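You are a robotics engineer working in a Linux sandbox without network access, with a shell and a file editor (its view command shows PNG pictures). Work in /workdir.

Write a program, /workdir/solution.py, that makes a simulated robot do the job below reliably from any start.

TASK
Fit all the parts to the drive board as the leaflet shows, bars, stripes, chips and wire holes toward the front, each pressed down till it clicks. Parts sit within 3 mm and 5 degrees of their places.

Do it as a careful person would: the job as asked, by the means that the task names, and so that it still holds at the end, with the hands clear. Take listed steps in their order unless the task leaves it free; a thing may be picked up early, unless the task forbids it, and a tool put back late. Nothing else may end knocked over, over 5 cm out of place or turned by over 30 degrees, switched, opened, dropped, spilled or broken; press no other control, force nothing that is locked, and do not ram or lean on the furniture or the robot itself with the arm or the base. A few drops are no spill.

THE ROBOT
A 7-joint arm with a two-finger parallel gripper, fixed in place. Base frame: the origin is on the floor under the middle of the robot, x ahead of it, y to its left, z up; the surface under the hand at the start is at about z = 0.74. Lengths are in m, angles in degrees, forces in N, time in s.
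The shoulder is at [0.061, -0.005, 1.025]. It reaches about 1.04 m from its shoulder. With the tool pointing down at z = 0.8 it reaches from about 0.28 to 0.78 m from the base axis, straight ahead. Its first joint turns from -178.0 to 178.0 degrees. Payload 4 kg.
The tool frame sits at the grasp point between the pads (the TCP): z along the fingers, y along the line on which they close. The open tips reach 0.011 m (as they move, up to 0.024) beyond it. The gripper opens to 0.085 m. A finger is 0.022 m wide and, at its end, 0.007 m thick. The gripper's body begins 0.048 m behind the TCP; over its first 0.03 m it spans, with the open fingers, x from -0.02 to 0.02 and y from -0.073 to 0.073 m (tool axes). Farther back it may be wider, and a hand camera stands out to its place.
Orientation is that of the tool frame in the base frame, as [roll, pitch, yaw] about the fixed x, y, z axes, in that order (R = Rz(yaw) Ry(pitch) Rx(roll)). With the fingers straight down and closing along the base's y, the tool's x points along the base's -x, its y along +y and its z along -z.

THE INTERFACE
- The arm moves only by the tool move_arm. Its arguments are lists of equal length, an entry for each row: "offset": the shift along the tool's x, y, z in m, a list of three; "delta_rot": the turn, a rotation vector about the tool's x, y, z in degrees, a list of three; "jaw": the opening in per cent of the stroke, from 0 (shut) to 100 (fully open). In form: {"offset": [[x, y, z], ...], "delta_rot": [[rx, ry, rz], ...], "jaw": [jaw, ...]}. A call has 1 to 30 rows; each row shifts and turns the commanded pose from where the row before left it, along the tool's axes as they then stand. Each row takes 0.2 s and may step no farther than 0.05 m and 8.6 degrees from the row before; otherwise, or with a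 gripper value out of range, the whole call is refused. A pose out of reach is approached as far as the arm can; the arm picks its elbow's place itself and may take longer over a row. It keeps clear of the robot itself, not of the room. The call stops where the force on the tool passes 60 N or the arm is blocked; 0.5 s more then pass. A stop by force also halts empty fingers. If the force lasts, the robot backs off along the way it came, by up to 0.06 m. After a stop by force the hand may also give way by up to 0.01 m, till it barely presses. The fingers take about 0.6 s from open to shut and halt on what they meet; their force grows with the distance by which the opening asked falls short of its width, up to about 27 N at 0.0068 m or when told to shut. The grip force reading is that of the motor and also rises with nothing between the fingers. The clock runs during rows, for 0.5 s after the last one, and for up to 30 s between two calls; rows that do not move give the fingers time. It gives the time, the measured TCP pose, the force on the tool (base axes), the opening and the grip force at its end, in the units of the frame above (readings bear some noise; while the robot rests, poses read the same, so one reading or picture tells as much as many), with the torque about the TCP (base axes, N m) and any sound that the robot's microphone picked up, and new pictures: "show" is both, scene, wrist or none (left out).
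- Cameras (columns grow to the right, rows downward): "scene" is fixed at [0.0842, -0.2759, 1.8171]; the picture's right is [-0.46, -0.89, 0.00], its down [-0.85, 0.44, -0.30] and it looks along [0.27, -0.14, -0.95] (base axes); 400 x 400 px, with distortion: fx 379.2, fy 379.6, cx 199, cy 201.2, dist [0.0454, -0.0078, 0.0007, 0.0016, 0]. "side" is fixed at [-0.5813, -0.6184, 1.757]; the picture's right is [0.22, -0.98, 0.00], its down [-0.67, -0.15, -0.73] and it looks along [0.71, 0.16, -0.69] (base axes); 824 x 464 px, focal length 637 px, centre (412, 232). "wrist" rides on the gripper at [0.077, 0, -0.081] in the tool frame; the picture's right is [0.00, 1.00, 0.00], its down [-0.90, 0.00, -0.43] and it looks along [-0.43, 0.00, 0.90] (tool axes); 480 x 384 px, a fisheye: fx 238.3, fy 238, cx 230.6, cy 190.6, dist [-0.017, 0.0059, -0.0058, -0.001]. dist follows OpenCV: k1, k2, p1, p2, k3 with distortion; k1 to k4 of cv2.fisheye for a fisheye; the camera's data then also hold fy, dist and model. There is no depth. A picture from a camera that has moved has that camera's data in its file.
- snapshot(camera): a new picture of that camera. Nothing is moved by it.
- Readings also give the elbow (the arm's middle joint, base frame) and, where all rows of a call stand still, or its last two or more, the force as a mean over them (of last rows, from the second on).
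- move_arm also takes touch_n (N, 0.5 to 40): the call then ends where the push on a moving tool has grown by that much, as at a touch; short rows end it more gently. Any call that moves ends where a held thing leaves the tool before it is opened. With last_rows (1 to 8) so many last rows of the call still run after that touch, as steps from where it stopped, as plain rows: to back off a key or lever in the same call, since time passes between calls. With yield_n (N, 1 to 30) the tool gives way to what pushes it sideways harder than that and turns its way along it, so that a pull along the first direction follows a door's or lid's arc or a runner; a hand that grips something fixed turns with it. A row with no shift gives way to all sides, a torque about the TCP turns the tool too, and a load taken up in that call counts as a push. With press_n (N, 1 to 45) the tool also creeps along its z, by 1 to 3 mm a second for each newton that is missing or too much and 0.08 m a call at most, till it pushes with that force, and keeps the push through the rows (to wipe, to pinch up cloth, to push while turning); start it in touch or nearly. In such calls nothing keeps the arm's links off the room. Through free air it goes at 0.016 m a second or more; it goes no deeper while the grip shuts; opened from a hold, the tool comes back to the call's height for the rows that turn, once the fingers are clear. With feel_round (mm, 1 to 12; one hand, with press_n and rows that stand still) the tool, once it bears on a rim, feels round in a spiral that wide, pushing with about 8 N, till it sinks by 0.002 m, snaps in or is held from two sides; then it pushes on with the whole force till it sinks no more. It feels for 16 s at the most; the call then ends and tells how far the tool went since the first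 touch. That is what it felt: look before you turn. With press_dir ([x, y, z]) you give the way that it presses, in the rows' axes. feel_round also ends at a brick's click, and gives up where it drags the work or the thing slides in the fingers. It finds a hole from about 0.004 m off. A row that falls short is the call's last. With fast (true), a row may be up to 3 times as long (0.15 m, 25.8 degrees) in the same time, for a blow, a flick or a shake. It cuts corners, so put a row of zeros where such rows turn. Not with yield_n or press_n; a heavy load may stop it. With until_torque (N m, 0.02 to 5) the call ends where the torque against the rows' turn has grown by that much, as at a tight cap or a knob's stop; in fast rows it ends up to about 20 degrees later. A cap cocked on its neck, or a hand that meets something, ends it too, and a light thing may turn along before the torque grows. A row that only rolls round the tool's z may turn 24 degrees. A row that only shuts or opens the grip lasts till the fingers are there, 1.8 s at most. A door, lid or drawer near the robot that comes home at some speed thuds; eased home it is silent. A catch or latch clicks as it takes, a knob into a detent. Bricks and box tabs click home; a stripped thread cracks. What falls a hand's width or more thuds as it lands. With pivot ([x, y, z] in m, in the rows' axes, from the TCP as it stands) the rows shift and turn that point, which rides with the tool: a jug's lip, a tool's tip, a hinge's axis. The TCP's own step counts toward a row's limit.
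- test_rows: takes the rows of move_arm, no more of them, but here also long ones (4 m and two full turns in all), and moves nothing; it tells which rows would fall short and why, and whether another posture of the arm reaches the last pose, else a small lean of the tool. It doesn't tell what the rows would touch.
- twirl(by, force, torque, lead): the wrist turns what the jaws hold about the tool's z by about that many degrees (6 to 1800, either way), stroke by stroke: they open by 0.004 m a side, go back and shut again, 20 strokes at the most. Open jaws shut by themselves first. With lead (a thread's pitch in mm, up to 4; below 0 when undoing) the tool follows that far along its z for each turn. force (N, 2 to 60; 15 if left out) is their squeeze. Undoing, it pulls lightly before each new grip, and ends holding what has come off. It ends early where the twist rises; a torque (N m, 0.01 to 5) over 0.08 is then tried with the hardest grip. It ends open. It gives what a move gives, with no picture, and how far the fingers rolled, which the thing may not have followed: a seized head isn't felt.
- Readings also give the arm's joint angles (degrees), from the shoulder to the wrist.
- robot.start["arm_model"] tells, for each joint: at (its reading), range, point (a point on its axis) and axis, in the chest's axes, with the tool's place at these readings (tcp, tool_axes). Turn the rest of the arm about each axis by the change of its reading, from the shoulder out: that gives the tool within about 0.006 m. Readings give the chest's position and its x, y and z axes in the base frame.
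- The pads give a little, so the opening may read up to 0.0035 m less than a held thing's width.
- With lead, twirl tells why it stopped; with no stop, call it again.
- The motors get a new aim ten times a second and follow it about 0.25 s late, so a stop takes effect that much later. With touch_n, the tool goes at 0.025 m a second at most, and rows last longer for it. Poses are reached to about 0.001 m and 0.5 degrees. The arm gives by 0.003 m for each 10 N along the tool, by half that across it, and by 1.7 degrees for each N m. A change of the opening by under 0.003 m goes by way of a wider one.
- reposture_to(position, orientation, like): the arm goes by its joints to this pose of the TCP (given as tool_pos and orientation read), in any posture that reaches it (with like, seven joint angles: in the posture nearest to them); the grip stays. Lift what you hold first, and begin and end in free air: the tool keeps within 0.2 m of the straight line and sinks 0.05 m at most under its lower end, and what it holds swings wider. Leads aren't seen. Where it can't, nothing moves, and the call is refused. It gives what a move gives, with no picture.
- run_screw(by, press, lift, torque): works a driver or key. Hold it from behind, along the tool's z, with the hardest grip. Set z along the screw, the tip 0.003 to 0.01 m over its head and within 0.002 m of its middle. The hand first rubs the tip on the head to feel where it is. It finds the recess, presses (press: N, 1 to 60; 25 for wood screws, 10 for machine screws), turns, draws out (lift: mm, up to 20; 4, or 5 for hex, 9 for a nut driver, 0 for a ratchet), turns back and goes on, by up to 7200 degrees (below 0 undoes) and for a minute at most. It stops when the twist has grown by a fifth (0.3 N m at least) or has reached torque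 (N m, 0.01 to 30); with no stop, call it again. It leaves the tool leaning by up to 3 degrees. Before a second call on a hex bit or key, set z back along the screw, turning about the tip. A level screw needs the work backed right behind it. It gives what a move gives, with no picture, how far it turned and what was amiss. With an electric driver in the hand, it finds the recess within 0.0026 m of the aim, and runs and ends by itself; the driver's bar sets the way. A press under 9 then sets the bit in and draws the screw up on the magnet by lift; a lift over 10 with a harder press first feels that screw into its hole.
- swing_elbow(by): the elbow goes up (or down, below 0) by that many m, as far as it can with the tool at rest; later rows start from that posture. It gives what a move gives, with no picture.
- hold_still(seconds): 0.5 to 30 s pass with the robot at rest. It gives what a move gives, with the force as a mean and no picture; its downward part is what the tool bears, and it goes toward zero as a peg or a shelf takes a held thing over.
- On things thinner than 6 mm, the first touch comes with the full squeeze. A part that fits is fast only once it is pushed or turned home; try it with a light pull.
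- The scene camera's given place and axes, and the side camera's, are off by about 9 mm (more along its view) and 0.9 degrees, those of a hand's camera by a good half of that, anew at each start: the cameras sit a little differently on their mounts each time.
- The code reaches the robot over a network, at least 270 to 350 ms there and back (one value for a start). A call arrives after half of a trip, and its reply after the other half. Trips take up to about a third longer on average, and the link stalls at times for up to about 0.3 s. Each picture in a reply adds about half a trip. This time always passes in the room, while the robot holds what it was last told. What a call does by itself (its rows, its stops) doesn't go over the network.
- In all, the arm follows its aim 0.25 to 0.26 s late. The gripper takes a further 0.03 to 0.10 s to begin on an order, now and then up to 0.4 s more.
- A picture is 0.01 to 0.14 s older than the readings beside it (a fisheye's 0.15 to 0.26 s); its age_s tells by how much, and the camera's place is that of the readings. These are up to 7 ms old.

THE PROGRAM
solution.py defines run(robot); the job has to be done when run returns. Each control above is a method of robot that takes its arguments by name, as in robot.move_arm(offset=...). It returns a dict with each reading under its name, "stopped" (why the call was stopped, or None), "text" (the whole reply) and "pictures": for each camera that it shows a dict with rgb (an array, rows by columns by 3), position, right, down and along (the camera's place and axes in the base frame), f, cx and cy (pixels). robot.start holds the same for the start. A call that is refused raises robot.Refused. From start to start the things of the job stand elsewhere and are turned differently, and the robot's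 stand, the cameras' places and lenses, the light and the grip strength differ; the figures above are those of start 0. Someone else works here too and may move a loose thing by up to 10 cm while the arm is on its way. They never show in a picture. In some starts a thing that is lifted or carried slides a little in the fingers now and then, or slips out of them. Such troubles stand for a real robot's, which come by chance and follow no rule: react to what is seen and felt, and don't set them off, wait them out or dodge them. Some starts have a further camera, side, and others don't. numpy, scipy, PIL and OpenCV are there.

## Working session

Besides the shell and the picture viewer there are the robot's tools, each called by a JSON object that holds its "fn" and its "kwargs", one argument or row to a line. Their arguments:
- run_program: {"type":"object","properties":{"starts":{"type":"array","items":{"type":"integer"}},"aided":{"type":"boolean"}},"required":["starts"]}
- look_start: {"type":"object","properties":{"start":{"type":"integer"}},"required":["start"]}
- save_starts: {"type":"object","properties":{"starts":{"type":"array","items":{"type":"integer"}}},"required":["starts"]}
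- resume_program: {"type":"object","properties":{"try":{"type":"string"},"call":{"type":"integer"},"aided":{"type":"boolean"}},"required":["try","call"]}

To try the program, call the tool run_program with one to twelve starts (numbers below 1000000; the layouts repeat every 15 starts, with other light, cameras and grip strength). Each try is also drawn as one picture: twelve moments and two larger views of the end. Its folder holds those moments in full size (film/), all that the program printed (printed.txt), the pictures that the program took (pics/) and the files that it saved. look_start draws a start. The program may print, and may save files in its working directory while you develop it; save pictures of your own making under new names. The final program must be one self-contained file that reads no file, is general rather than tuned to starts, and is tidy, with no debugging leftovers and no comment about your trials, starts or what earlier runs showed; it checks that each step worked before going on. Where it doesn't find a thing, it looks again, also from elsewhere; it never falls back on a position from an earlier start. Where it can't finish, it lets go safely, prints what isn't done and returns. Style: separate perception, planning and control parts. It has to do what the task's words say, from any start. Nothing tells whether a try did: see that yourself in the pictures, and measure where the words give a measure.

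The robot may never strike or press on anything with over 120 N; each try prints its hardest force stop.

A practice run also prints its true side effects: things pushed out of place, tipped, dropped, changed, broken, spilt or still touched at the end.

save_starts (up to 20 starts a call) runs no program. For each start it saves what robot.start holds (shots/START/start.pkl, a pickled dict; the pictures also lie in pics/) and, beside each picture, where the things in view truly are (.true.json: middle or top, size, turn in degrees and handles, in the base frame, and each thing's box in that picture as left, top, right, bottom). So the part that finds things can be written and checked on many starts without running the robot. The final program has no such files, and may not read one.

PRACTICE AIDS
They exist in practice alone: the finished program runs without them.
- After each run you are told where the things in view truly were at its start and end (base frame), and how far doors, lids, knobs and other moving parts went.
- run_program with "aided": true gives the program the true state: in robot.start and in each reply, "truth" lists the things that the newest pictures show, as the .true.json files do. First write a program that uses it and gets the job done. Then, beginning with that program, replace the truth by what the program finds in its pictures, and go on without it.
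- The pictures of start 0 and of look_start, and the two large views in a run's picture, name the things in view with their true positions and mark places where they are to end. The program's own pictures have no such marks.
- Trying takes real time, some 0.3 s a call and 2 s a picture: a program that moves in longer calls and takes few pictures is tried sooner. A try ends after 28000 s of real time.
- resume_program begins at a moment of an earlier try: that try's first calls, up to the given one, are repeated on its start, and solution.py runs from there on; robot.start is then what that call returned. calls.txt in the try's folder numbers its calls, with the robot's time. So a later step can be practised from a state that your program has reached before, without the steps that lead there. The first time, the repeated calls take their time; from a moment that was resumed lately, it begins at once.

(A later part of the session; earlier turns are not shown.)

```bash
cd /workdir; cat dev/src/30_views.py dev/src/35_board.py dev/src/40_colour.py
```

```text
# =============================================================================
# Perception: pictures and edges
# =============================================================================


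class View:
    """A picture with its camera; pose holds the axes right, down and along."""

    def __init__(self, picture, tool=None, opening=None):
        self.rgb = np.asarray(picture["rgb"], np.float32)
        axes = np.stack([picture["right"], picture["down"], picture["along"]], 1)
        self.given = frame(Rotation.from_matrix(axes).as_matrix(), picture["position"])
        self.pose = self.given
        self.focal = np.array([picture["f"], picture.get("fy", picture["f"])])
        self.centre = np.array([picture["cx"], picture["cy"]])
        self.dist = np.asarray(picture.get("dist", np.zeros(5)), float)
        self.fisheye = picture.get("model") == "fisheye"
        self.tool, self.opening = tool, opening
        self.gain = np.ones(3)

    @property
    def eye(self):
        return self.pose[:3, 3]

    @property
    def hand(self):
        return [] if self.tool is None else [(hand_shape(round(self.opening, 3)), self.tool)]

    def project(self, points):
        """Pixels (column, row) of points; far outside the picture for those not in front."""
        x, y, z = np.moveaxis((points - self.eye) @ self.pose[:3, :3], -1, 0)
        k = self.dist
        if self.fisheye:
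            radius = np.hypot(x, y) + 1e-12
            angle = np.arctan2(radius, z)
            a2 = np.minimum(angle, 1.3) ** 2
            scale = angle * (1 + a2 * (k[0] + a2 * (k[1] + a2 * (k[2] + a2 * k[3])))) / radius
            x, y = x * scale, y * scale
        else:
            x, y = np.clip(x / np.maximum(z, 1e-6), -2, 2), np.clip(y / np.maximum(z, 1e-6), -2, 2)
            r2 = x * x + y * y
            scale = 1 + r2 * (k[0] + r2 * (k[1] + r2 * k[4]))
            x, y = (x * scale + 2 * k[2] * x * y + k[3] * (r2 + 2 * x * x),
                    y * scale + 2 * k[3] * x * y + k[2] * (r2 + 2 * y * y))
        return np.stack([x, y], -1) * self.focal + self.centre

    def rays(self, pixels):
        matrix = np.array([[self.focal[0], 0, self.centre[0]], [0, self.focal[1], self.centre[1]], [0, 0, 1]])
        undistort = cv2.fisheye.undistortPoints if self.fisheye else cv2.undistortPoints
        flat = undistort(np.reshape(pixels, (-1, 1, 2)).astype(float), matrix, self.dist)[:, 0]
        return (unit(np.c_[flat, np.ones(len(flat))]) @ self.pose[:3, :3].T).reshape(*np.shape(pixels)[:-1], 3)

    def contains(self, pixels, margin=2):
        rows, columns = self.rgb.shape[:2]
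        inside = (pixels >= margin).all(-1) & (pixels <= np.array([columns, rows]) - 1 - margin).all(-1)
        if self.fisheye:
            inside &= np.linalg.norm((pixels - self.centre) / self.focal, axis=-1) < 1.0
        return inside

    def shows(self, points, others=()):
        """Whether points lie in the picture and neither behind the hand nor behind other things."""
        visible = self.contains(self.project(points))
        for shape, pose in [*self.hand, *others]:
            local = carry(inverse(pose), points[visible])
            sight = carry(inverse(pose), self.eye) - local
            length = np.linalg.norm(sight, axis=-1)
            visible[visible] = ~shape.blocks(local + 0.5 * MM * unit(sight), unit(sight), -0.3 * MM, length)
        return visible

    def sample(self, pixels, image=None, interpolation=cv2.INTER_CUBIC):
        """The picture (or another image) at pixels given as rows x columns x 2."""
        pixels = pixels.astype(np.float32)
        return cv2.remap(self.rgb if image is None else image, pixels[..., 0], pixels[..., 1],
                         interpolation, borderMode=cv2.BORDER_REPLICATE)


@dataclass
class EdgeMatches:
    """For points on a shape's edges: how far along `across` the picture has the edge."""
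    points: np.ndarray
    across: np.ndarray
    offset: np.ndarray
    pixel: np.ndarray
    strength: np.ndarray

    def rows(self, about):
        """How each offset changes with a twist of the shape about a point."""
        return np.c_[self.across, np.cross(self.points - about, self.across)]

    def weights(self, scale, offset=None):
        """Robust weights (1 / m^2), with the scale of outliers in pixels."""
        miss = (self.offset if offset is None else offset) / self.pixel
        return self.strength / (1 + (miss / scale) ** 2) ** 2 / (0.5 * self.pixel) ** 2


def facing_edges(shape, eye):
    """The indices of the edge points that are seen from a place in the shape's own frame."""
    points, _, first, second, smooth, number, _ = shape.edges
    toward = unit(eye - points)
    a, b = np.sum(first * toward, 1), np.sum(second * toward, 1)
    mark = shape.marks[number]
    outline, crease = a * b < 0, (np.minimum(a, b) > 0.2) & ~smooth
    index = np.flatnonzero(np.where(mark.any(1), np.sum(mark * toward, 1) > 0.3, outline | crease))
    return index[~shape.blocks(points[index], toward[index])]


def visible_edges(view, shape, pose, others):
    """Like facing_edges, without the points that the hand or other (shape, pose) pairs hide."""
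    index = facing_edges(shape, carry(inverse(pose), view.eye))
    return index[view.shows(carry(pose, shape.edges[0][index]), others)]


def match_edges(view, shape, pose, reach, others=()):
    """Looks across each visible edge, up to reach pixels, for the step in colour."""
    index = visible_edges(view, shape, pose, others)
    points = carry(pose, shape.edges[0][index])
    along = shape.edges[1][index] @ pose[:3, :3].T
    sight = points - view.eye
    across = np.cross(along, unit(sight))
    slant = np.linalg.norm(across, axis=1)
    across = unit(across)
    outward = (shape.edges[2][index] + shape.edges[3][index]) @ pose[:3, :3].T
    across *= np.where(np.sum(across * outward, 1) < 0, -1, 1)[:, None]
    pixel = np.linalg.norm(sight, axis=1) / view.focal[0]
    if not len(index):
        return EdgeMatches(points, across, pixel, pixel, pixel)
    step = 0.25
    steps = np.arange(-reach - 1.5, reach + 1.51, step)
    origin = view.project(points)
    out = view.project(points + across * pixel[:, None]) - origin
    side = unit(view.project(points + along * pixel[:, None]) - origin)
    line = origin[:, None] + steps[:, None] * out[:, None]
    profile = sum(view.sample(line + k * side[:, None]) for k in (-0.8, 0, 0.8)) / 3
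    change = ndimage.gaussian_filter1d(profile, 0.45 / step, axis=1, order=1, mode="nearest") / step
    grey = change.mean(-1)
    size = np.sqrt(grey ** 2 + 4 * np.mean((change - grey[..., None]) ** 2, -1))
    contrast = size / (0.035 * profile.mean(-1) + 2.5)
    peak = np.zeros(size.shape, bool)
    peak[:, 1:-1] = (size[:, 1:-1] >= size[:, :-2]) & (size[:, 1:-1] > size[:, 2:])
    peak &= (np.abs(steps) <= reach) & (grey * shape.contrasts[shape.edges[5][index], None] >= 0)
    merit = peak * np.minimum(contrast, 3) * np.exp(-(steps / reach) ** 2)
    best = np.clip(merit.argmax(1), 1, len(steps) - 2)
    row = np.arange(len(best))
    before, top, after = (size[row, best + k] for k in (-1, 0, 1))
    place = steps[best] + step * np.clip(0.5 * (before - after) / np.minimum(before - 2 * top + after, -1e-6), -1, 1)
    strength = np.clip(contrast[row, best] - 0.4, 0, 1) * (merit[row, best] > 0) * np.clip(slant * 1.3, 0, 1)
    return EdgeMatches(carry(pose, shape.edges[6][index]), across, place * pixel, pixel, strength)



# =============================================================================
# Perception: the board and the hand camera's mount
# =============================================================================


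def plane_grid(half_x, half_y, cell, level=0.0):
    """Points of a level plane, laid out like a picture from above."""
    x, y = np.meshgrid(np.arange(-half_x, half_x + cell / 2, cell), np.arange(half_y, -half_y - cell / 2, -cell))
    return np.stack([x, y, np.full(x.shape, level)], -1)


@functools.lru_cache
def board_pattern(cell):
    """The empty board from above, in rough colours."""
    paint = {"laminate": (70, 125, 80), "green": (55, 110, 60), "white": (200, 200, 180),
             "metal": (190, 190, 175), "black": (55, 55, 55)}
    colours = np.float32([paint[solid.material] for solid in BOARD.solids] + [(95, 120, 130)])
    grid = plane_grid(0.156, 0.096, cell, 0.03)
    eye = 5 * Z
    index = BOARD.cast(eye, unit(grid.reshape(-1, 3) - eye))[1]
    return cv2.GaussianBlur(colours[index].reshape(grid.shape), (0, 0), 0.8)


def match_board(view, middle, half, yaws, cell=3 * MM):
    """The board pose that fits the picture best within a square, and the likeness (up to 1)."""
    pattern = board_pattern(cell)
    grid = plane_grid(half + 0.156, half + 0.096, cell, 0.03)
    best = (-1.0, None)
    for yaw in yaws:
        plane = frame(turn(Z, yaw), (*middle[:2], BENCH))
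        likeness = cv2.matchTemplate(view.sample(view.project(carry(plane, grid))), pattern, cv2.TM_CCOEFF_NORMED)
        _, peak, _, (column, row) = cv2.minMaxLoc(likeness)
        if peak > best[0]:
            at = grid[row + pattern.shape[0] // 2, column + pattern.shape[1] // 2] * (1, 1, 0)
            best = (peak, plane @ frame(None, at))
    return best[1], best[0]


def locate_board(view, middle, half):
    """Searches all turns coarsely, then finely round the best."""
    pose, _ = match_board(view, middle, half, range(0, 360, 4), cell=6 * MM)
    return match_board(view, pose[:3, 3], 0.018, heading(pose[:3, 0]) + np.arange(-4, 4.1, 0.5))


def match_sockets(view, board, reach, cell=0.8 * MM):
    """Finds the white sockets' tops up to reach pixels away; each counts as two edges."""
    found = []
    for top in (solid.corners[4:] for solid in BOARD.bodies if solid.material == "white"):
        if not view.shows(carry(board, top)).all():
            continue
        middle = carry(board, top.mean(0))
        pixel = np.linalg.norm(middle - view.eye) / view.focal[0]
        pattern = np.pad(np.ones(np.int32(np.ptp(top, axis=0)[1::-1] / cell + 0.5), np.float32), 5)
        half = (np.array(pattern.shape[::-1]) - 1 + 2 * round(reach * pixel / cell)) * cell / 2
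        grid = carry(board, top.mean(0) + plane_grid(*half, cell))
        likeness = cv2.matchTemplate(view.sample(view.project(grid)).min(-1), pattern, cv2.TM_CCOEFF_NORMED)
        _, peak, _, (column, row) = cv2.minMaxLoc(likeness)
        shift = grid[row:row + pattern.shape[0], column:column + pattern.shape[1]].mean((0, 1)) - middle
        first = unit(np.cross(middle - view.eye, board[:3, 0]))
        for across in (first, unit(np.cross(middle - view.eye, first))):
            found.append((middle, across, across @ shift, pixel, np.clip(3 * peak - 1, 0, 1)))
    columns = [np.array(column) for column in zip(*found)] or [np.zeros((0, 3))] * 2 + [np.zeros(0)] * 3
    return EdgeMatches(*columns)


def match_board_edges(view, board, reach):
    return match_edges(view, BOARD, board, reach)


def solve_edges(blocks, stiffness, pull, reach):
    """Robust least squares over (matches, rows) blocks, with a spring on each unknown."""
    change = np.zeros(len(stiffness))
    for scale in (reach, reach / 2, reach / 3):
        normal, right = np.diag(stiffness), stiffness * pull
        for matches, rows in blocks:
            weighted = rows.T * matches.weights(max(scale, 0.6), matches.offset - rows @ change)
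            normal, right = normal + weighted @ rows, right + weighted @ matches.offset
        change = np.linalg.solve(normal, right)
    return change


def edge_share(matches):
    """The share of the edge points that the pictures confirm."""
    found = [each.strength * (np.abs(each.offset) < 0.8 * each.pixel) for each in matches]
    return np.concatenate(found).sum() / (sum(map(len, found)) + 10)


def calibrate(views, board, mount):
    """Fits the board's pose and the camera's mount to the board's edges.

    The mount is the camera's true pose in its given pose. Each view may also be a little
    off by itself. Returns the two poses and the share of edges that were confirmed.
    """
    spread = [0.05, 0.05, 0.0001, 0.0001, 0.0001, 0.2] + [0.006] * 3 + [0.012] * 3
    spread += ([0.35 * MM] * 3 + [0.001] * 3) * len(views)
    moved = np.zeros(len(spread))
    for match, reach in [(match_sockets, r) for r in (20, 10, 6)] + [(match_board_edges, r) for r in (2.5, 2, 1.5, 1.5)]:
        blocks = []
        for number, view in enumerate(views):
            own = slice(12 + 6 * number, 18 + 6 * number)
            view.pose = view.given @ mount
            view.pose = nudged(view.pose, moved[own], view.eye)
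            matches = match(view, board, reach)
            rows = np.zeros((len(matches.offset), len(spread)))
            rows[:, :6], rows[:, own] = matches.rows(board[:3, 3]), -matches.rows(view.eye)
            rows[:, 6:12] = rows[:, own] @ np.kron(np.eye(2), view.pose[:3, :3])
            blocks.append((matches, rows))
        change = solve_edges(blocks, np.power(spread, -2.0), -moved, reach)
        moved += change
        board = nudged(board, change[:6], board[:3, 3])
        mount = mount @ nudged(np.eye(4), change[6:12], np.zeros(3))
    return levelled(board), mount, edge_share([matches for matches, _ in blocks])


def levelled(pose):
    """The nearest pose that stands flat on the bench."""
    return frame(turn(Z, heading(pose[:3, 0])), (*pose[:2, 3], BENCH))


# =============================================================================
# Perception: colours
# =============================================================================
# Pictures are balanced so that the bench has its listed colour. A paint is a
# colour in full light, the deepest usual shade, the share of glare, how much
# it mirrors the bench and the tolerance of its hue.

PAINTS = {
    "bench": ((101, 126, 135), 0.45, 0.02, 0.3, 0.022),
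    "foam": ((86, 92, 89), 0.4, 0.02, 0.12, 0.022),
    "laminate": ((40, 97, 59), 0.6, 0.9, 0.1, 0.025),
    "metal": ((206, 216, 198), 0.3, 0.5, 0.1, 0.028),
    "white": ((209, 214, 191), 0.33, 0.1, 0.25, 0.022),
    "beige": ((193, 202, 185), 0.3, 0.2, 0.2, 0.022),
    "black": ((52, 55, 50), 0.16, 0.2, 0.2, 0.026),
    "yellow": ((227, 203, 62), 0.23, 0.5, 0.1, 0.022),
    "red": ((180, 58, 44), 0.27, 0.5, 0.24, 0.025),
    "orange": ((207, 121, 42), 0.25, 0.5, 0.15, 0.025),
    "blue": ((53, 100, 170), 0.25, 0.55, 0.25, 0.022),
    "green": ((80, 151, 93), 0.24, 0.3, 0.12, 0.026),
    "navy": ((42, 72, 128), 0.35, 0.35, 0.12, 0.022),
    "brown": ((67, 50, 38), 0.25, 0.2, 0.38, 0.022),
    "maroon": ((98, 39, 32), 0.25, 0.5, 0.08, 0.04),
    "purple": ((71, 53, 95), 0.19, 0.5, 0.1, 0.022),
    "wire": ((123, 81, 37), 0.33, 0.9, 0.04, 0.07),
}
BLENDS = {"copper": {"wire": 0.9, "beige": 0.05, "black": 0.05}, "print": {"black": 0.6, "metal": 0.4},
          "label": {"white": 0.8, "print": 0.2}, "anything": {}, "clutter": {},
          "mirror": {"metal": 0.5, "bench": 0.15, "laminate": 0.1, "foam": 0.1, "black": 0.15},
          "ribs": {"mirror": 1}, "crest": {"mirror": 1}}
MATERIALS = [*PAINTS, *BLENDS]
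NEUTRAL, BOUNCE, SUNNY, VIVID, GRAIN = (0.97, 1, 0.98), 0.35, 0.25, 0.11, 1.5
SURROUNDINGS = {"bench": 0.55, "foam": 0.2, "laminate": 0.25}
TONE_LOW, TONE_STEP, TONE_BINS = np.array([2.0, -1.6, -1.6]), np.array([0.08, 0.04, 0.04]), (52, 88, 80)


def tone(rgb):
    """Brightness and two hue axes, all logarithmic."""
    level = np.log(np.maximum(rgb, 0) + 10)
    return np.stack([level.mean(-1), level[..., 0] - level[..., 1], level[..., 2] - level[..., 1]], -1)


def tone_bin(rgb):
    index = np.int32((tone(rgb) - TONE_LOW) / TONE_STEP)
    return np.ravel_multi_index(tuple(np.moveaxis(index, -1, 0)), TONE_BINS, mode="clip")


def paint_density(colour, shade, glare, mirror, tolerance, count=40000):
    """How a paint's tones spread with light and glare, with the surface nearby, and from camera to camera."""
    random = np.random.default_rng(0)
    sunny, glaring, dimming, shining, mirroring = random.random((5, count, 1))
    near = np.array([PAINTS[name][0] for name in random.choice(list(SURROUNDINGS), 100, p=list(SURROUNDINGS.values()))])
    near = np.resize(near, (count, 3))
    light = np.where(sunny < SUNNY, 0.75, shade) ** dimming
    sources = (light * colour * (near / near[:, 1:2]) ** (BOUNCE * (1 - light)),
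               light * NEUTRAL * 25 * 8 ** shining * (glaring < glare), near * mirror * mirroring)
    rgb = sum(source ** 2.2 for source in sources) ** (1 / 2.2)
    grey = rgb.mean(1, keepdims=True)
    rgb = grey + (rgb - grey) * random.normal(1, VIVID, (count, 1)) + random.normal(0, GRAIN, (count, 3))
    counts = np.float32(np.bincount(tone_bin(np.minimum(rgb, 270)), minlength=np.prod(TONE_BINS)).reshape(TONE_BINS))
    spread = np.array([0.1, tolerance, tolerance]) / TONE_STEP
    return sum(share / count * ndimage.gaussian_filter(counts, width * spread, truncate=3).ravel()
               for share, width in ((0.85, 1), (0.15, 3)))


@functools.lru_cache
def densities():
    """For each material and tone, how much likelier the tone is than on an unknown thing."""
    table = np.zeros((len(MATERIALS), np.prod(TONE_BINS)), np.float32)
    rows, painted = dict(zip(MATERIALS, table)), table[:len(PAINTS)]
    for name, paint in PAINTS.items():
        rows[name] += paint_density(*paint) * 20000
    for name, shares in BLENDS.items():
        rows[name] += sum(share * rows[other] for other, share in shares.items())
    rows["anything"] += painted[2:].mean(0) + 1
    rows["clutter"] += painted.max(0)
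    return table


def first_hits(eye, rays, things):
    """For each ray, the distance to the bench or the nearest (shape, pose) and the material there."""
    depth = (BENCH - eye[2]) / np.minimum(rays[:, 2], -1e-3)
    material = np.full(len(rays), MATERIALS.index("bench"))
    for shape, pose in things:
        centre = carry(pose, shape.middle) - eye
        near = np.flatnonzero(centre @ centre - np.maximum(rays @ centre, 0) ** 2 < shape.radius ** 2)
        if len(near):
            distance, solid, _ = shape.cast(carry(inverse(pose), eye), rays[near] @ pose[:3, :3])
            first = distance < depth[near]
            depth[near[first]] = distance[first]
            material[near[first]] = np.array([MATERIALS.index(each.material) for each in shape.solids])[solid[first]]
    return depth, material


def balance(view, board, things):
    """Scales the picture's colours so that the bare bench gets its listed colour."""
    points = carry(board, plane_grid(0.52, 0.3, 0.008).reshape(-1, 3))
    points = points[view.shows(points)]
    points = points[first_hits(view.eye, unit(points - view.eye), things)[1] == MATERIALS.index("bench")]
    if len(points) > 30:
        colours = view.sample(view.project(points)[None])[0]
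        grey = colours.sum(1)
        usual = colours[(grey >= np.percentile(grey, 40)) & (grey <= np.percentile(grey, 80))]
        view.gain = PAINTS["bench"][0] / np.median(usual, 0)
```

```bash
cd /workdir; cat dev/src/50_parts.py dev/src/55_scene.py
```

```text
# =============================================================================
# Perception: the parts
# =============================================================================

SIGHTS = sphere_points(400).astype(np.float32)
CUBE_TURNS = Rotation.create_group("O").as_matrix()
HALF_TURN = frame(turn(Z, 180))
EVIDENCE_CAP = 3.0


def ripple(rgb, pixel):
    """For pixels that are so large on the thing: the evidence for a field of fine stripes, and for a bright line."""
    scale = 1.6 * MM / pixel
    level = np.float32(tone(rgb)[..., 0])
    ridges = level - cv2.GaussianBlur(level, (0, 0), scale)
    energy = cv2.GaussianBlur(np.abs(ridges), (0, 0), 1.1 * scale)
    disc = cv2.getStructuringElement(cv2.MORPH_ELLIPSE, (int(7 * scale) | 1,) * 2)
    stripes = np.clip(3 * np.log(cv2.morphologyEx(energy, cv2.MORPH_OPEN, disc) / 0.05 + 1e-6), -1.5, EVIDENCE_CAP)
    return stripes, 5 * np.tanh(ridges / 0.15)


def evidence(rgb, expected, materials, pixel):
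    """For each material, a picture of how strongly the colours speak for it against what is expected there."""
    table, tones = densities(), tone_bin(rgb)
    behind = 0.4 * table[MATERIALS.index("anything"), tones]
    for index in np.unique(expected):
        behind += cv2.GaussianBlur(np.float32(expected == index), (0, 0), 0.9) * table[index, tones]
    own = np.array([table[MATERIALS.index(name), tones] for name in materials])
    pictures = np.clip(np.log((own + 0.05) / behind), -EVIDENCE_CAP, EVIDENCE_CAP)
    if "ribs" in materials:
        plain = cv2.blur(np.float32(expected <= MATERIALS.index("foam")), (5, 5))
        stripes, ridges = ripple(rgb, pixel)
        ribbed = (pictures[materials.index("ribs")] + np.minimum(stripes, stripes * (0.3 + 0.7 * plain))) / 1.5
        pictures[materials.index("ribs")] = ribbed - 0.2 * ridges
        if "crest" in materials:
            pictures[materials.index("crest")] = ribbed + ridges
    return pictures


class Patch:
    """The part of a view round a point, with the depth of known things and the evidence for materials."""

    def __init__(self, view, centre, half, things, materials):
        self.eye, distance = view.eye, np.linalg.norm(centre - view.eye)
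        along = unit(centre - view.eye)
        right = unit(np.cross(view.pose[:3, 1], along))
        self.axes = np.stack([right, np.cross(along, right), along], 1)
        self.focal = view.focal[0]
        self.middle = int(np.ceil(half / distance * self.focal))
        self.size = 2 * self.middle + 1
        u, v = np.meshgrid(*[(np.arange(self.size) - self.middle) / self.focal] * 2)
        rays = unit(np.stack([u, v, np.ones(u.shape)], -1)) @ self.axes.T
        pixels = view.project(self.eye + rays)
        depth, expected = (each.reshape(u.shape) for each in first_hits(self.eye, rays.reshape(-1, 3), things + view.hand))
        depth = depth * (rays @ along)
        near = cv2.dilate(np.uint8(depth < 0.7 * distance), np.ones((5, 5))) > 0
        self.depth = np.where(view.contains(pixels) & ~near, depth, 0).astype(np.float32)
        self.rgb = view.sample(pixels) * view.gain
        self.evidence = evidence(self.rgb, expected, materials, distance / self.focal).reshape(-1, self.size).astype(np.float32)


@functools.lru_cache
def surface_samples(shape, spacing):
    """Points about the shape's middle, their materials, how squarely each of SIGHTS sees them, and their areas."""
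    points, normals, areas, materials = shape.surface(spacing)
    facing = np.maximum(SIGHTS @ normals.T, 0)
    for row, sight in zip(facing, SIGHTS):
        front = np.flatnonzero(row)
        row[front[shape.blocks(points[front] + normals[front] * 0.2 * MM, sight)]] = 0
    return np.float32(points - shape.middle), np.float32(materials), np.uint8(facing * 255), np.float32(areas / 255)


def colour_scores(shape, patches, rotations, middles, spacing):
    """For poses of the shape: the summed evidence of the pixels that it covers, and their number."""
    if len(rotations) > 500:
        halves = zip(np.array_split(rotations, 2), np.array_split(middles, 2))
        return np.hstack([colour_scores(shape, patches, *half, spacing) for half in halves])
    points, materials, facing, areas = surface_samples(shape, spacing)
    scores, counts = np.zeros((2, len(rotations)))
    for patch in patches:
        turned = np.float32(patch.axes.T @ rotations)
        offsets = np.float32((middles - patch.eye) @ patch.axes)
        x, y, z = ((turned[:, axis] @ points.T + offsets[:, axis, None]) for axis in range(3))
        scale = np.float32(patch.focal) / z
        column, row = x * scale + patch.middle, np.clip(y * scale + patch.middle, 0, patch.size - 1)
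        sight = np.argmin(np.einsum("nij,ni->nj", turned, offsets) @ SIGHTS.T, 1)
        weight = facing[sight] * areas * scale * scale * (z < cv2.remap(patch.depth, column, row, cv2.INTER_NEAREST) + 2 * MM)
        value = cv2.remap(patch.evidence, column, row + materials * patch.size, cv2.INTER_LINEAR)
        scores += np.einsum("np,np->n", weight, value)
        counts += weight.sum(1)
    return scores, counts


def distinct(rotations, scores, count, angle):
    """The indices of the best rotations that are at least an angle apart."""
    kept, free = [], np.ones(len(scores), bool)
    flat = rotations.reshape(-1, 9)
    while free.any() and len(kept) < count:
        kept.append(np.argmax(np.where(free, scores, -np.inf)))
        free &= flat @ flat[kept[-1]] < 1 + 2 * np.cos(np.radians(angle))
    return kept


def climb(score, rotations, middles, shifts, radius, children=12):
    """Improves each pose by random steps that shrink through the given sizes."""
    random = np.random.default_rng(0)
    count = len(rotations)
    for shift in shifts:
        steps = random.normal(size=(count, children, 6)) * shift * (random.random((count, children, 6)) < 0.6)
        steps[:, 0] = 0
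        tried = Rotation.from_rotvec(steps[..., 3:].reshape(-1, 3) * 1.5 / radius).as_matrix()
        tried = tried @ np.repeat(rotations, children, 0), (middles[:, None] + steps[..., :3]).reshape(-1, 3)
        scores = score(*tried)
        best = scores.reshape(count, children).argmax(1) + np.arange(count) * children
        rotations, middles = tried[0][best], tried[1][best]
    return rotations, middles, scores[best]


@functools.lru_cache
def trial_rotations():
    """Each face up at each heading, and an even spread of all other rotations."""
    faces = [np.eye(3), turn(X, 90), turn(X, -90), turn(Y, 90), turn(Y, -90), turn(X, 180)]
    faces += [turn(np.cross(up, Z), angle_between(up, Z)) for up in sphere_points(70)]
    return np.array([turn(Z, yaw) @ face for face in faces for yaw in range(0, 360, 20)])


def ground_misfit(shape, terrain, rotations, middles):
    """How far each pose floats over the terrain or is sunk in it; pins may stick in anything but the bench."""
    points = np.vstack([shape.corners - shape.middle, surface_samples(shape, shape.radius / 2)[0]])
    body = points[points[:, 2] + shape.middle[2] > -0.1 * MM]
    poses = np.tile(np.eye(4), (len(middles), 1, 1))
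    poses[:, :3, :3], poses[:, :3, 3] = rotations, middles
    under_bench = BENCH - middles[:, 2] - (rotations[:, 2] @ points.T).min(1)
    return np.maximum.reduce([terrain.lowest(poses, points, 2), -terrain.lowest(poses, body, -2), under_bench]).clip(0)


def pose_scores(shape, patches, terrain, fineness, rotations, middles):
    """The colours' evidence for poses, less for those that don't rest on the terrain."""
    scores, counts = colour_scores(shape, patches, rotations, middles, shape.radius / fineness)
    if terrain is None:
        return scores
    return scores - 0.1 * counts * np.clip(ground_misfit(shape, terrain, rotations, middles) / MM - 1, 0, 8)


def likeliest(shape, score, rotations, middles):
    """The best few of many poses, each finely improved."""
    kept = distinct(rotations, score(rotations, middles), 8, 12)
    rotations, middles, scores = climb(score, rotations[kept], middles[kept], np.geomspace(1.0, 0.25, 8) * MM, shape.radius)
    return [frame(rotations[i], middles[i] - rotations[i] @ shape.middle) for i in distinct(rotations, scores, 4, 12)]


def search_pose(kind, patches, terrain, guess):
    """Likely poses of a part whose middle is near a guess, the best first."""
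    shape = kind.shape
    coarse, fine = (functools.partial(pose_scores, shape, patches, terrain, fineness) for fineness in (5, 11))
    rotations = trial_rotations()
    hub = kind.hub - shape.middle
    rotations, middles, scores = climb(coarse, rotations, guess - rotations @ hub / 2, [3 * MM], shape.radius, 4)
    for count, shifts in ((150, (3, 2.5, 2)), (40, (2, 1.5, 1.5, 1, 1))):
        kept = distinct(rotations, scores, count, 15)
        rotations, middles, scores = climb(coarse, rotations[kept], middles[kept], np.multiply(shifts, MM), shape.radius)
    best = scores.argmax()
    twins = rotations[best] @ (turns(Z, np.arange(0, 360, 15)) if kind is CAN else CUBE_TURNS)
    rotations = np.vstack([rotations, twins])
    middles = np.vstack([middles, middles[best] + rotations[best] @ hub - twins @ hub])
    return likeliest(shape, fine, *climb(coarse, rotations, middles, [1.0 * MM, 0.7 * MM], shape.radius)[:2])


def search_round(kind, patches, terrain, pose):
    """Likely poses among those that are a little turned and shifted from one."""
    shape, random = kind.shape, np.random.default_rng(0)
    score = functools.partial(pose_scores, shape, patches, terrain, 8)
    rotations = Rotation.from_rotvec(random.normal(0, 0.25, (80, 3))).as_matrix() @ pose[:3, :3]
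    middles = carry(pose, shape.middle) + random.normal(0, 4 * MM, (80, 3))
    return likeliest(shape, score, *climb(score, rotations, middles, np.geomspace(2.5, 0.8, 7) * MM, shape.radius)[:2])


def best_views(views, point, things, count):
    """The nearest views that show the point, from directions that differ."""
    cloud = point + 0.012 * sphere_points(14) * (1, 1, 0.3) + 0.005 * Z
    merit = np.array([view.shows(cloud, things).mean() ** 2 / np.linalg.norm(view.eye - point) ** 2 for view in views])
    sights = unit([view.eye - point for view in views])
    chosen = []
    while merit.max() > 2 and len(chosen) < count:
        chosen.append(merit.argmax())
        merit = merit * np.clip(np.linalg.norm(sights - sights[chosen[-1]], axis=1) / 0.5, 0, 1)
    return [views[index] for index in chosen]


def mark_evidence(shape, pose, views, things):
    """Over how many pixels of their borders the black and white marks show their contrast."""
    total = 0.0
    for view in views:
        index = visible_edges(view, shape, pose, things)
        index = index[shape.contrasts[shape.edges[5][index]] != 0]
        if len(index):
            points, _, outward, cap, _, number, _ = (column[index] for column in shape.edges)
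            outward = np.where(np.abs(np.sum(outward * shape.marks[number], 1))[:, None] > 0.5, cap, outward)
            pixels = view.project(carry(pose, points + np.multiply.outer([-1.2 * MM, 1.2 * MM], outward)))
            inside, outside = tone(view.sample(pixels))[..., 0]
            width = np.linalg.norm(pixels[0] - pixels[1], axis=1)
            total += np.minimum(width, 4) @ (np.tanh((outside - inside) / 0.25) * shape.contrasts[number] - 0.25)
    return total * shape.spacing / (2.5 * MM)


@dataclass(eq=False)
class Sighting:
    """A part's pose with its evidence, the colours' and edges' agreement (up to 1) and its lead over twins."""
    kind: Kind
    pose: np.ndarray
    score: float
    colour: float
    edges: float
    flat: bool = False
    sure_of_top: float = np.inf
    sure_of_front: float = np.inf

    @property
    def credible(self):
        return self.colour > 0.15 and self.edges > 0.4

    @property
    def recognised(self):
        """Credible enough for a part that is expected here; shade may spoil its colour."""
        return self.credible or (self.colour > -0.15 and self.edges > 0.55)

    @property
    def clear(self):
        return self.colour > 0.35 and self.edges > 0.6

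    @property
    def certain(self):
        return (self.colour > 0.1 and self.edges > (0.6 if self.kind.ribbed else 0.5)
                and min(self.sure_of_top, self.sure_of_front) > 300)

    def holds(self, point):
        """Whether a point lies in the part or close by."""
        local = carry(inverse(self.pose), point)
        return (np.abs(local - self.kind.shape.middle) < (self.kind.shape.high - self.kind.shape.low) / 2 + 3 * MM).all()

    @property
    def middle(self):
        return carry(self.pose, self.kind.shape.middle)


def judge(kind, pose, views, patches, things, terrain):
    """Weighs the evidence of colours, edges and marks for a pose."""
    shape = kind.shape
    placed = pose[None, :3, :3], carry(pose, shape.middle)[None]
    colour, count = np.ravel(colour_scores(shape, patches, *placed, shape.radius / 20))
    found = [match_edges(view, shape, pose, 1.5, things) for view in views]
    edges = sum(np.sum((each.strength * np.exp(-(each.offset / each.pixel) ** 2) - 0.35) * shape.spacing / each.pixel)
                for each in found)
    score = pose_scores(shape, patches, terrain, 20, *placed)[0] + 4 * edges + 6 * mark_evidence(shape, pose, views, things)
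    return Sighting(kind, pose, score, colour / (EVIDENCE_CAP * count + 30), edge_share(found))


def rolls(kind, pose):
    return kind is CAN and abs(pose[2, 2]) < 0.5


def settled(kind, pose, terrain):
    """The nearest pose in which the part rests flat on the terrain."""
    up = max((up for up, _ in kind.rests), key=lambda up: pose[2, :3] @ up)
    if rolls(kind, pose):
        up = pose[2, :3] * (1, 1, 0)
    rotation = aligning(pose[:3, :3] @ up, Z) @ pose[:3, :3]
    pose = frame(rotation, carry(pose, kind.hub) - rotation @ kind.hub)
    return shifted(pose, -Z * terrain.clearance(carry(pose, kind.shape.corners), -3).min())


def refine(kind, pose, flat, views, patches, things, terrain):
    """The sighting after a fit to the edges, either flat on the terrain or free."""
    if flat:
        pose = settled(kind, pose, terrain)
        spread, axes = (0.005, 0.005, 0.0001, 0.1 if rolls(kind, pose) else 1e-5, 1e-5, 0.1), turn(Z, heading(pose[:3, 2]))
        pose = fit_edges(views, kind.shape, pose, spread, (3.5, 2.5, 2, 1.5), things, axes)[0]
    else:
        pose = fit_edges(views, kind.shape, pose, (0.002,) * 3 + (0.1,) * 3, (2.5, 2, 1.5, 1.5), things)[0]
    sighting = judge(kind, pose, views, patches, things, terrain)
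    sighting.flat = flat
    sighting.score += flat * 0.04 * abs(sighting.score)
    return sighting


def best_of(kind, poses, *context):
    """The best sighting from first guesses of the pose, each tried flat and free, and from its twins."""
    def refined(poses):
        return max((refine(kind, pose, flat, *context) for pose in poses for flat in (True, False)),
                   key=lambda each: each.score)

    best = refined(poses)
    twins = sorted((judge(kind, pose, *context) for pose in kind.twins(best.pose)), key=lambda each: -each.score)
    if not np.allclose(twins[0].pose, best.pose):
        best = refined([twins[0].pose])
    for twin in twins[1:]:
        lead = twins[0].score - twin.score
        if twin.pose[:3, 2] @ twins[0].pose[:3, 2] < 0.9:
            best.sure_of_top = min(best.sure_of_top, lead)
        elif twin.pose[:3, 0] @ twins[0].pose[:3, 0] < 0.9:
            best.sure_of_front = min(best.sure_of_front, lead)
    return best


def fit_part(kind, views, guess, things, terrain, expected=None):
    """The best sighting of a part near a place; the search ends as soon as one is clear."""
    if not views:
        return None
    patches = [Patch(view, guess, kind.shape.radius + 0.015, things, kind.shape.materials) for view in views]
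    context = views, patches, things, terrain
    best = None if expected is None else best_of(kind, [expected], *context)
    if not (best and best.clear):
        best = best_of(kind, ([best.pose] if best else []) + search_pose(kind, patches, terrain, guess), *context)
    if not best.clear and best.colour > 0.15:
        best = best_of(kind, [best.pose] + search_round(kind, patches, terrain, best.pose)[:2], *context)
    if kind.symmetric and expected is not None:
        best.pose = min((best.pose, best.pose @ HALF_TURN), key=lambda pose: apart(pose, expected)[1])
    return best


def agreement(kind, pose, view, things):
    """How well one view shows the part at about this pose."""
    patches = [Patch(view, carry(pose, kind.shape.middle), kind.shape.radius + 0.005, things, kind.shape.materials)]
    pose = fit_edges([view], kind.shape, pose, (0.001,) * 3 + (0.03,) * 3, (3, 2), things)[0]
    return judge(kind, pose, [view], patches, things, None)


def track(part, views, things, terrain):
    """A new sighting of a known part from close views, the newest last; views from before it has moved are dropped."""
    def fitted(chosen):
        return fit_part(part.kind, chosen, part.middle, things, terrain, part.pose)

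    seen = agreement(part.kind, part.pose, views[-1], things)
    if len(views) > 1 and not seen.recognised:
        alone = fitted(views[-1:])
        if seen.colour < -0.2 or (alone.clear and alone.edges > seen.edges + 0.2):
            del views[:-1]
            return alone
    return fitted(views[-4:])


def locate_held(view, kind, expected, things):
    """The pose of a part between the fingers, which may have slid or turned there, and the share of its edges seen.

    One picture tells little along the line of sight, so that way the part is taken to be where it was.
    """
    shape, closing = kind.shape, view.tool[:3, 1]
    middle = carry(expected, shape.middle)
    across = unit(np.cross(closing, middle - view.eye))
    axes = np.stack([across, closing, np.cross(across, closing)], 1)

    def fitted(shift, angle):
        pose = nudged(expected, np.r_[shift * MM * across, np.radians(angle) * closing], middle)
        pose, found = fit_edges([view], shape, pose, (1.5 * MM, MM, 0.2 * MM, 0.003, 0.006, 0.003), (4, 2.5, 1.5), things, axes)
        return edge_share(found) - abs(shift) / 100 - abs(angle) / 200, pose, edge_share(found)

    best = fitted(0, 0)
    trace('held0', '%.2f' % best[2], offset(best[1], expected, axes, shape.middle))  # DEV
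    if best[0] < 0.7:
        slid = max((fitted(shift, angle) for shift in range(-12, 13, 3) for angle in range(-24, 25, 6)), key=lambda fit: fit[0])
        best = slid if slid[0] > best[0] + 0.08 else best
    _, pose, share = best
    if kind is CAN:
        pose = fit_edges([view], shape, pose, (1e-4,) * 3 + (1e-4, 1e-4, 0.05), (3, 2, 1.5), things, pose[:3, :3])[0]
    trace('held', '%.2f' % share, offset(pose, expected, axes, shape.middle))  # DEV
    return pose, share


def colour_spots(views, things, terrain, materials):
    """For each material, the places where the views agree on a blot of it, the clearest first."""
    ground = carry(terrain.board, plane_grid(0.58, 0.35, 0.005))
    rise = -terrain.clearance(ground, -6)
    points = ground + np.add.outer([0.006, 0.014, 0.024, 0.042], rise)[..., None] * Z
    points = points.reshape(-1, *ground.shape[1:])
    sums, weights = np.zeros((len(materials), *points.shape[:2])), np.full(points.shape[:2], 8.0)
    for view in views:
        pixels = np.stack(np.meshgrid(*[np.arange(0, size, 2) for size in view.rgb.shape[1::-1]]), -1)
        rays = view.rays(pixels).reshape(-1, 3)
        depth, expected = (each.reshape(pixels.shape[:2]) for each in first_hits(view.eye, rays, things + view.hand))
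        depth = cv2.erode(np.float32(depth * view.contains(pixels, 4)), np.ones((3, 3)))
        at, distance = view.project(points) / 2, np.linalg.norm(points - view.eye, axis=-1)
        weight = view.contains(2 * at) * (view.sample(at, depth, cv2.INTER_NEAREST) > distance - 0.004) / distance ** 2
        weights += weight
        for total, blots in zip(sums, evidence(view.rgb[::2, ::2] * view.gain, expected, materials, 2.4 * MM)):
            total += weight * view.sample(at, cv2.GaussianBlur(blots, (0, 0), 1.7), cv2.INTER_LINEAR)
    spots = {}
    for material, total in zip(materials, sums):
        clear = (total / weights).reshape(-1, *rise.shape) * (rise < 0.06)
        clear[3] *= material == CAN.lid
        level, clear = np.minimum(clear.argmax(0), 2), clear.max(0)
        rows, columns = np.nonzero((clear == ndimage.maximum_filter(clear, 7)) & (clear > 0.1))
        spots[material] = [points.reshape(-1, *ground.shape)[level[row, column], row, column]
                           for _, row, column in sorted(zip(-clear[rows, columns], rows, columns))]
    return spots


SEARCH_ORDER = ["yellow", "green", "purple", "navy", "blue", "maroon", "orange", "red", "copper", "beige",
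                "brown", "black", "ribs"]


def find_parts(kinds, views, things, terrain):
    """Sightings of as many of the kinds as the views show, the most telling colours first."""
    spots = colour_spots(views, things, terrain, sorted({each for kind in kinds for each in (kind.material, kind.lid) if each}))
    found = []
    for material in sorted({kind.material for kind in kinds}, key=SEARCH_ORDER.index):
        wanted = [kind for kind in kinds if kind.material == material]
        known = things + [(each.kind.shape, each.pose) for each in found]
        places, fits = [], []
        for colour in filter(None, (material, wanted[0].lid)):
            places += [spot for spot in spots[colour] if not any(each.holds(spot) for each in found)][:len(wanted) + 3]
        for place in places:
            near = best_views(views, place, known, 4)
            if not any(each.holds(place) for each, _ in fits if each.colour > 0.55 and each.edges > 0.7):
                worth = 1 / (8 + sum(np.linalg.norm(view.eye - place) ** -2 for view in near))
                sightings = [fit_part(kind, near, place, known, terrain) for kind in dict.fromkeys(wanted)]
                fits += [(each, each.score * each.edges * worth) for each in sightings if each and each.credible]
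        for sighting, _ in sorted(fits, key=lambda fit: -fit[1]):
            if sighting.kind in wanted and not any(each.holds(sighting.middle) for each in found):
                wanted.remove(sighting.kind)
                found.append(sighting)
    return found


@dataclass
class Scene:
    """What is known to be where."""
    board: np.ndarray
    trays: dict = field(default_factory=dict)
    tall: list = field(default_factory=list)
    bare: np.ndarray = None
    loose: list = field(default_factory=list)
    fitted: list = field(default_factory=list)
    ground: Terrain = None

    def __post_init__(self):
        if self.ground is None:
            guesses = [(UNCHARTED, self.board)]
            self.ground = Terrain(self.board).adding(self.furniture + guesses)

    @property
    def furniture(self):
        return [(BOARD, self.board), *[(TRAYS[side], pose) for side, pose in self.trays.items()], *self.tall]

    def parts(self, without=()):
        return ([(seat.kind.shape, self.board @ seat.pose) for seat in self.fitted]
                + [(part.kind.shape, part.pose) for part in self.loose if part not in without])

    def things(self, without=()):
        return self.furniture + self.parts(without)

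    def terrain(self, without=()):
        return self.ground.adding(self.parts(without))

    def empty_seats(self):
        return [seat for seat in LEAFLET_ORDER if seat not in self.fitted]

    def loose_of(self, kind):
        return [part for part in self.loose if part.kind is kind]

    def unseen(self):
        """The kind of each part that is neither fitted nor known to lie anywhere."""
        kinds = [seat.kind for seat in self.empty_seats()]
        for part in self.loose:
            kinds.remove(part.kind)
        return kinds

    def avoid(self, point):
        """Takes the bench round a point for not bare."""
        self.bare &= np.linalg.norm((carry(self.board, plane_grid(*MAP_HALF, MAP_CELL)) - point)[..., :2], axis=-1) > 0.06

    def map_furniture(self, views):
        for view in views:
            balance(view, self.board, self.furniture)
        self.trays, self.tall = locate_trays(views, self.board), locate_tall_things(views, self.board)
        for view in views:
            balance(view, self.board, self.furniture)
        self.ground = Terrain(self.board).adding(self.furniture)
        bench = material_map(views, self.board, "bench", 0).max(0).filled(0) > 0.5
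        self.bare = ndimage.binary_erosion(ndimage.binary_closing(bench, iterations=8), iterations=12)
```

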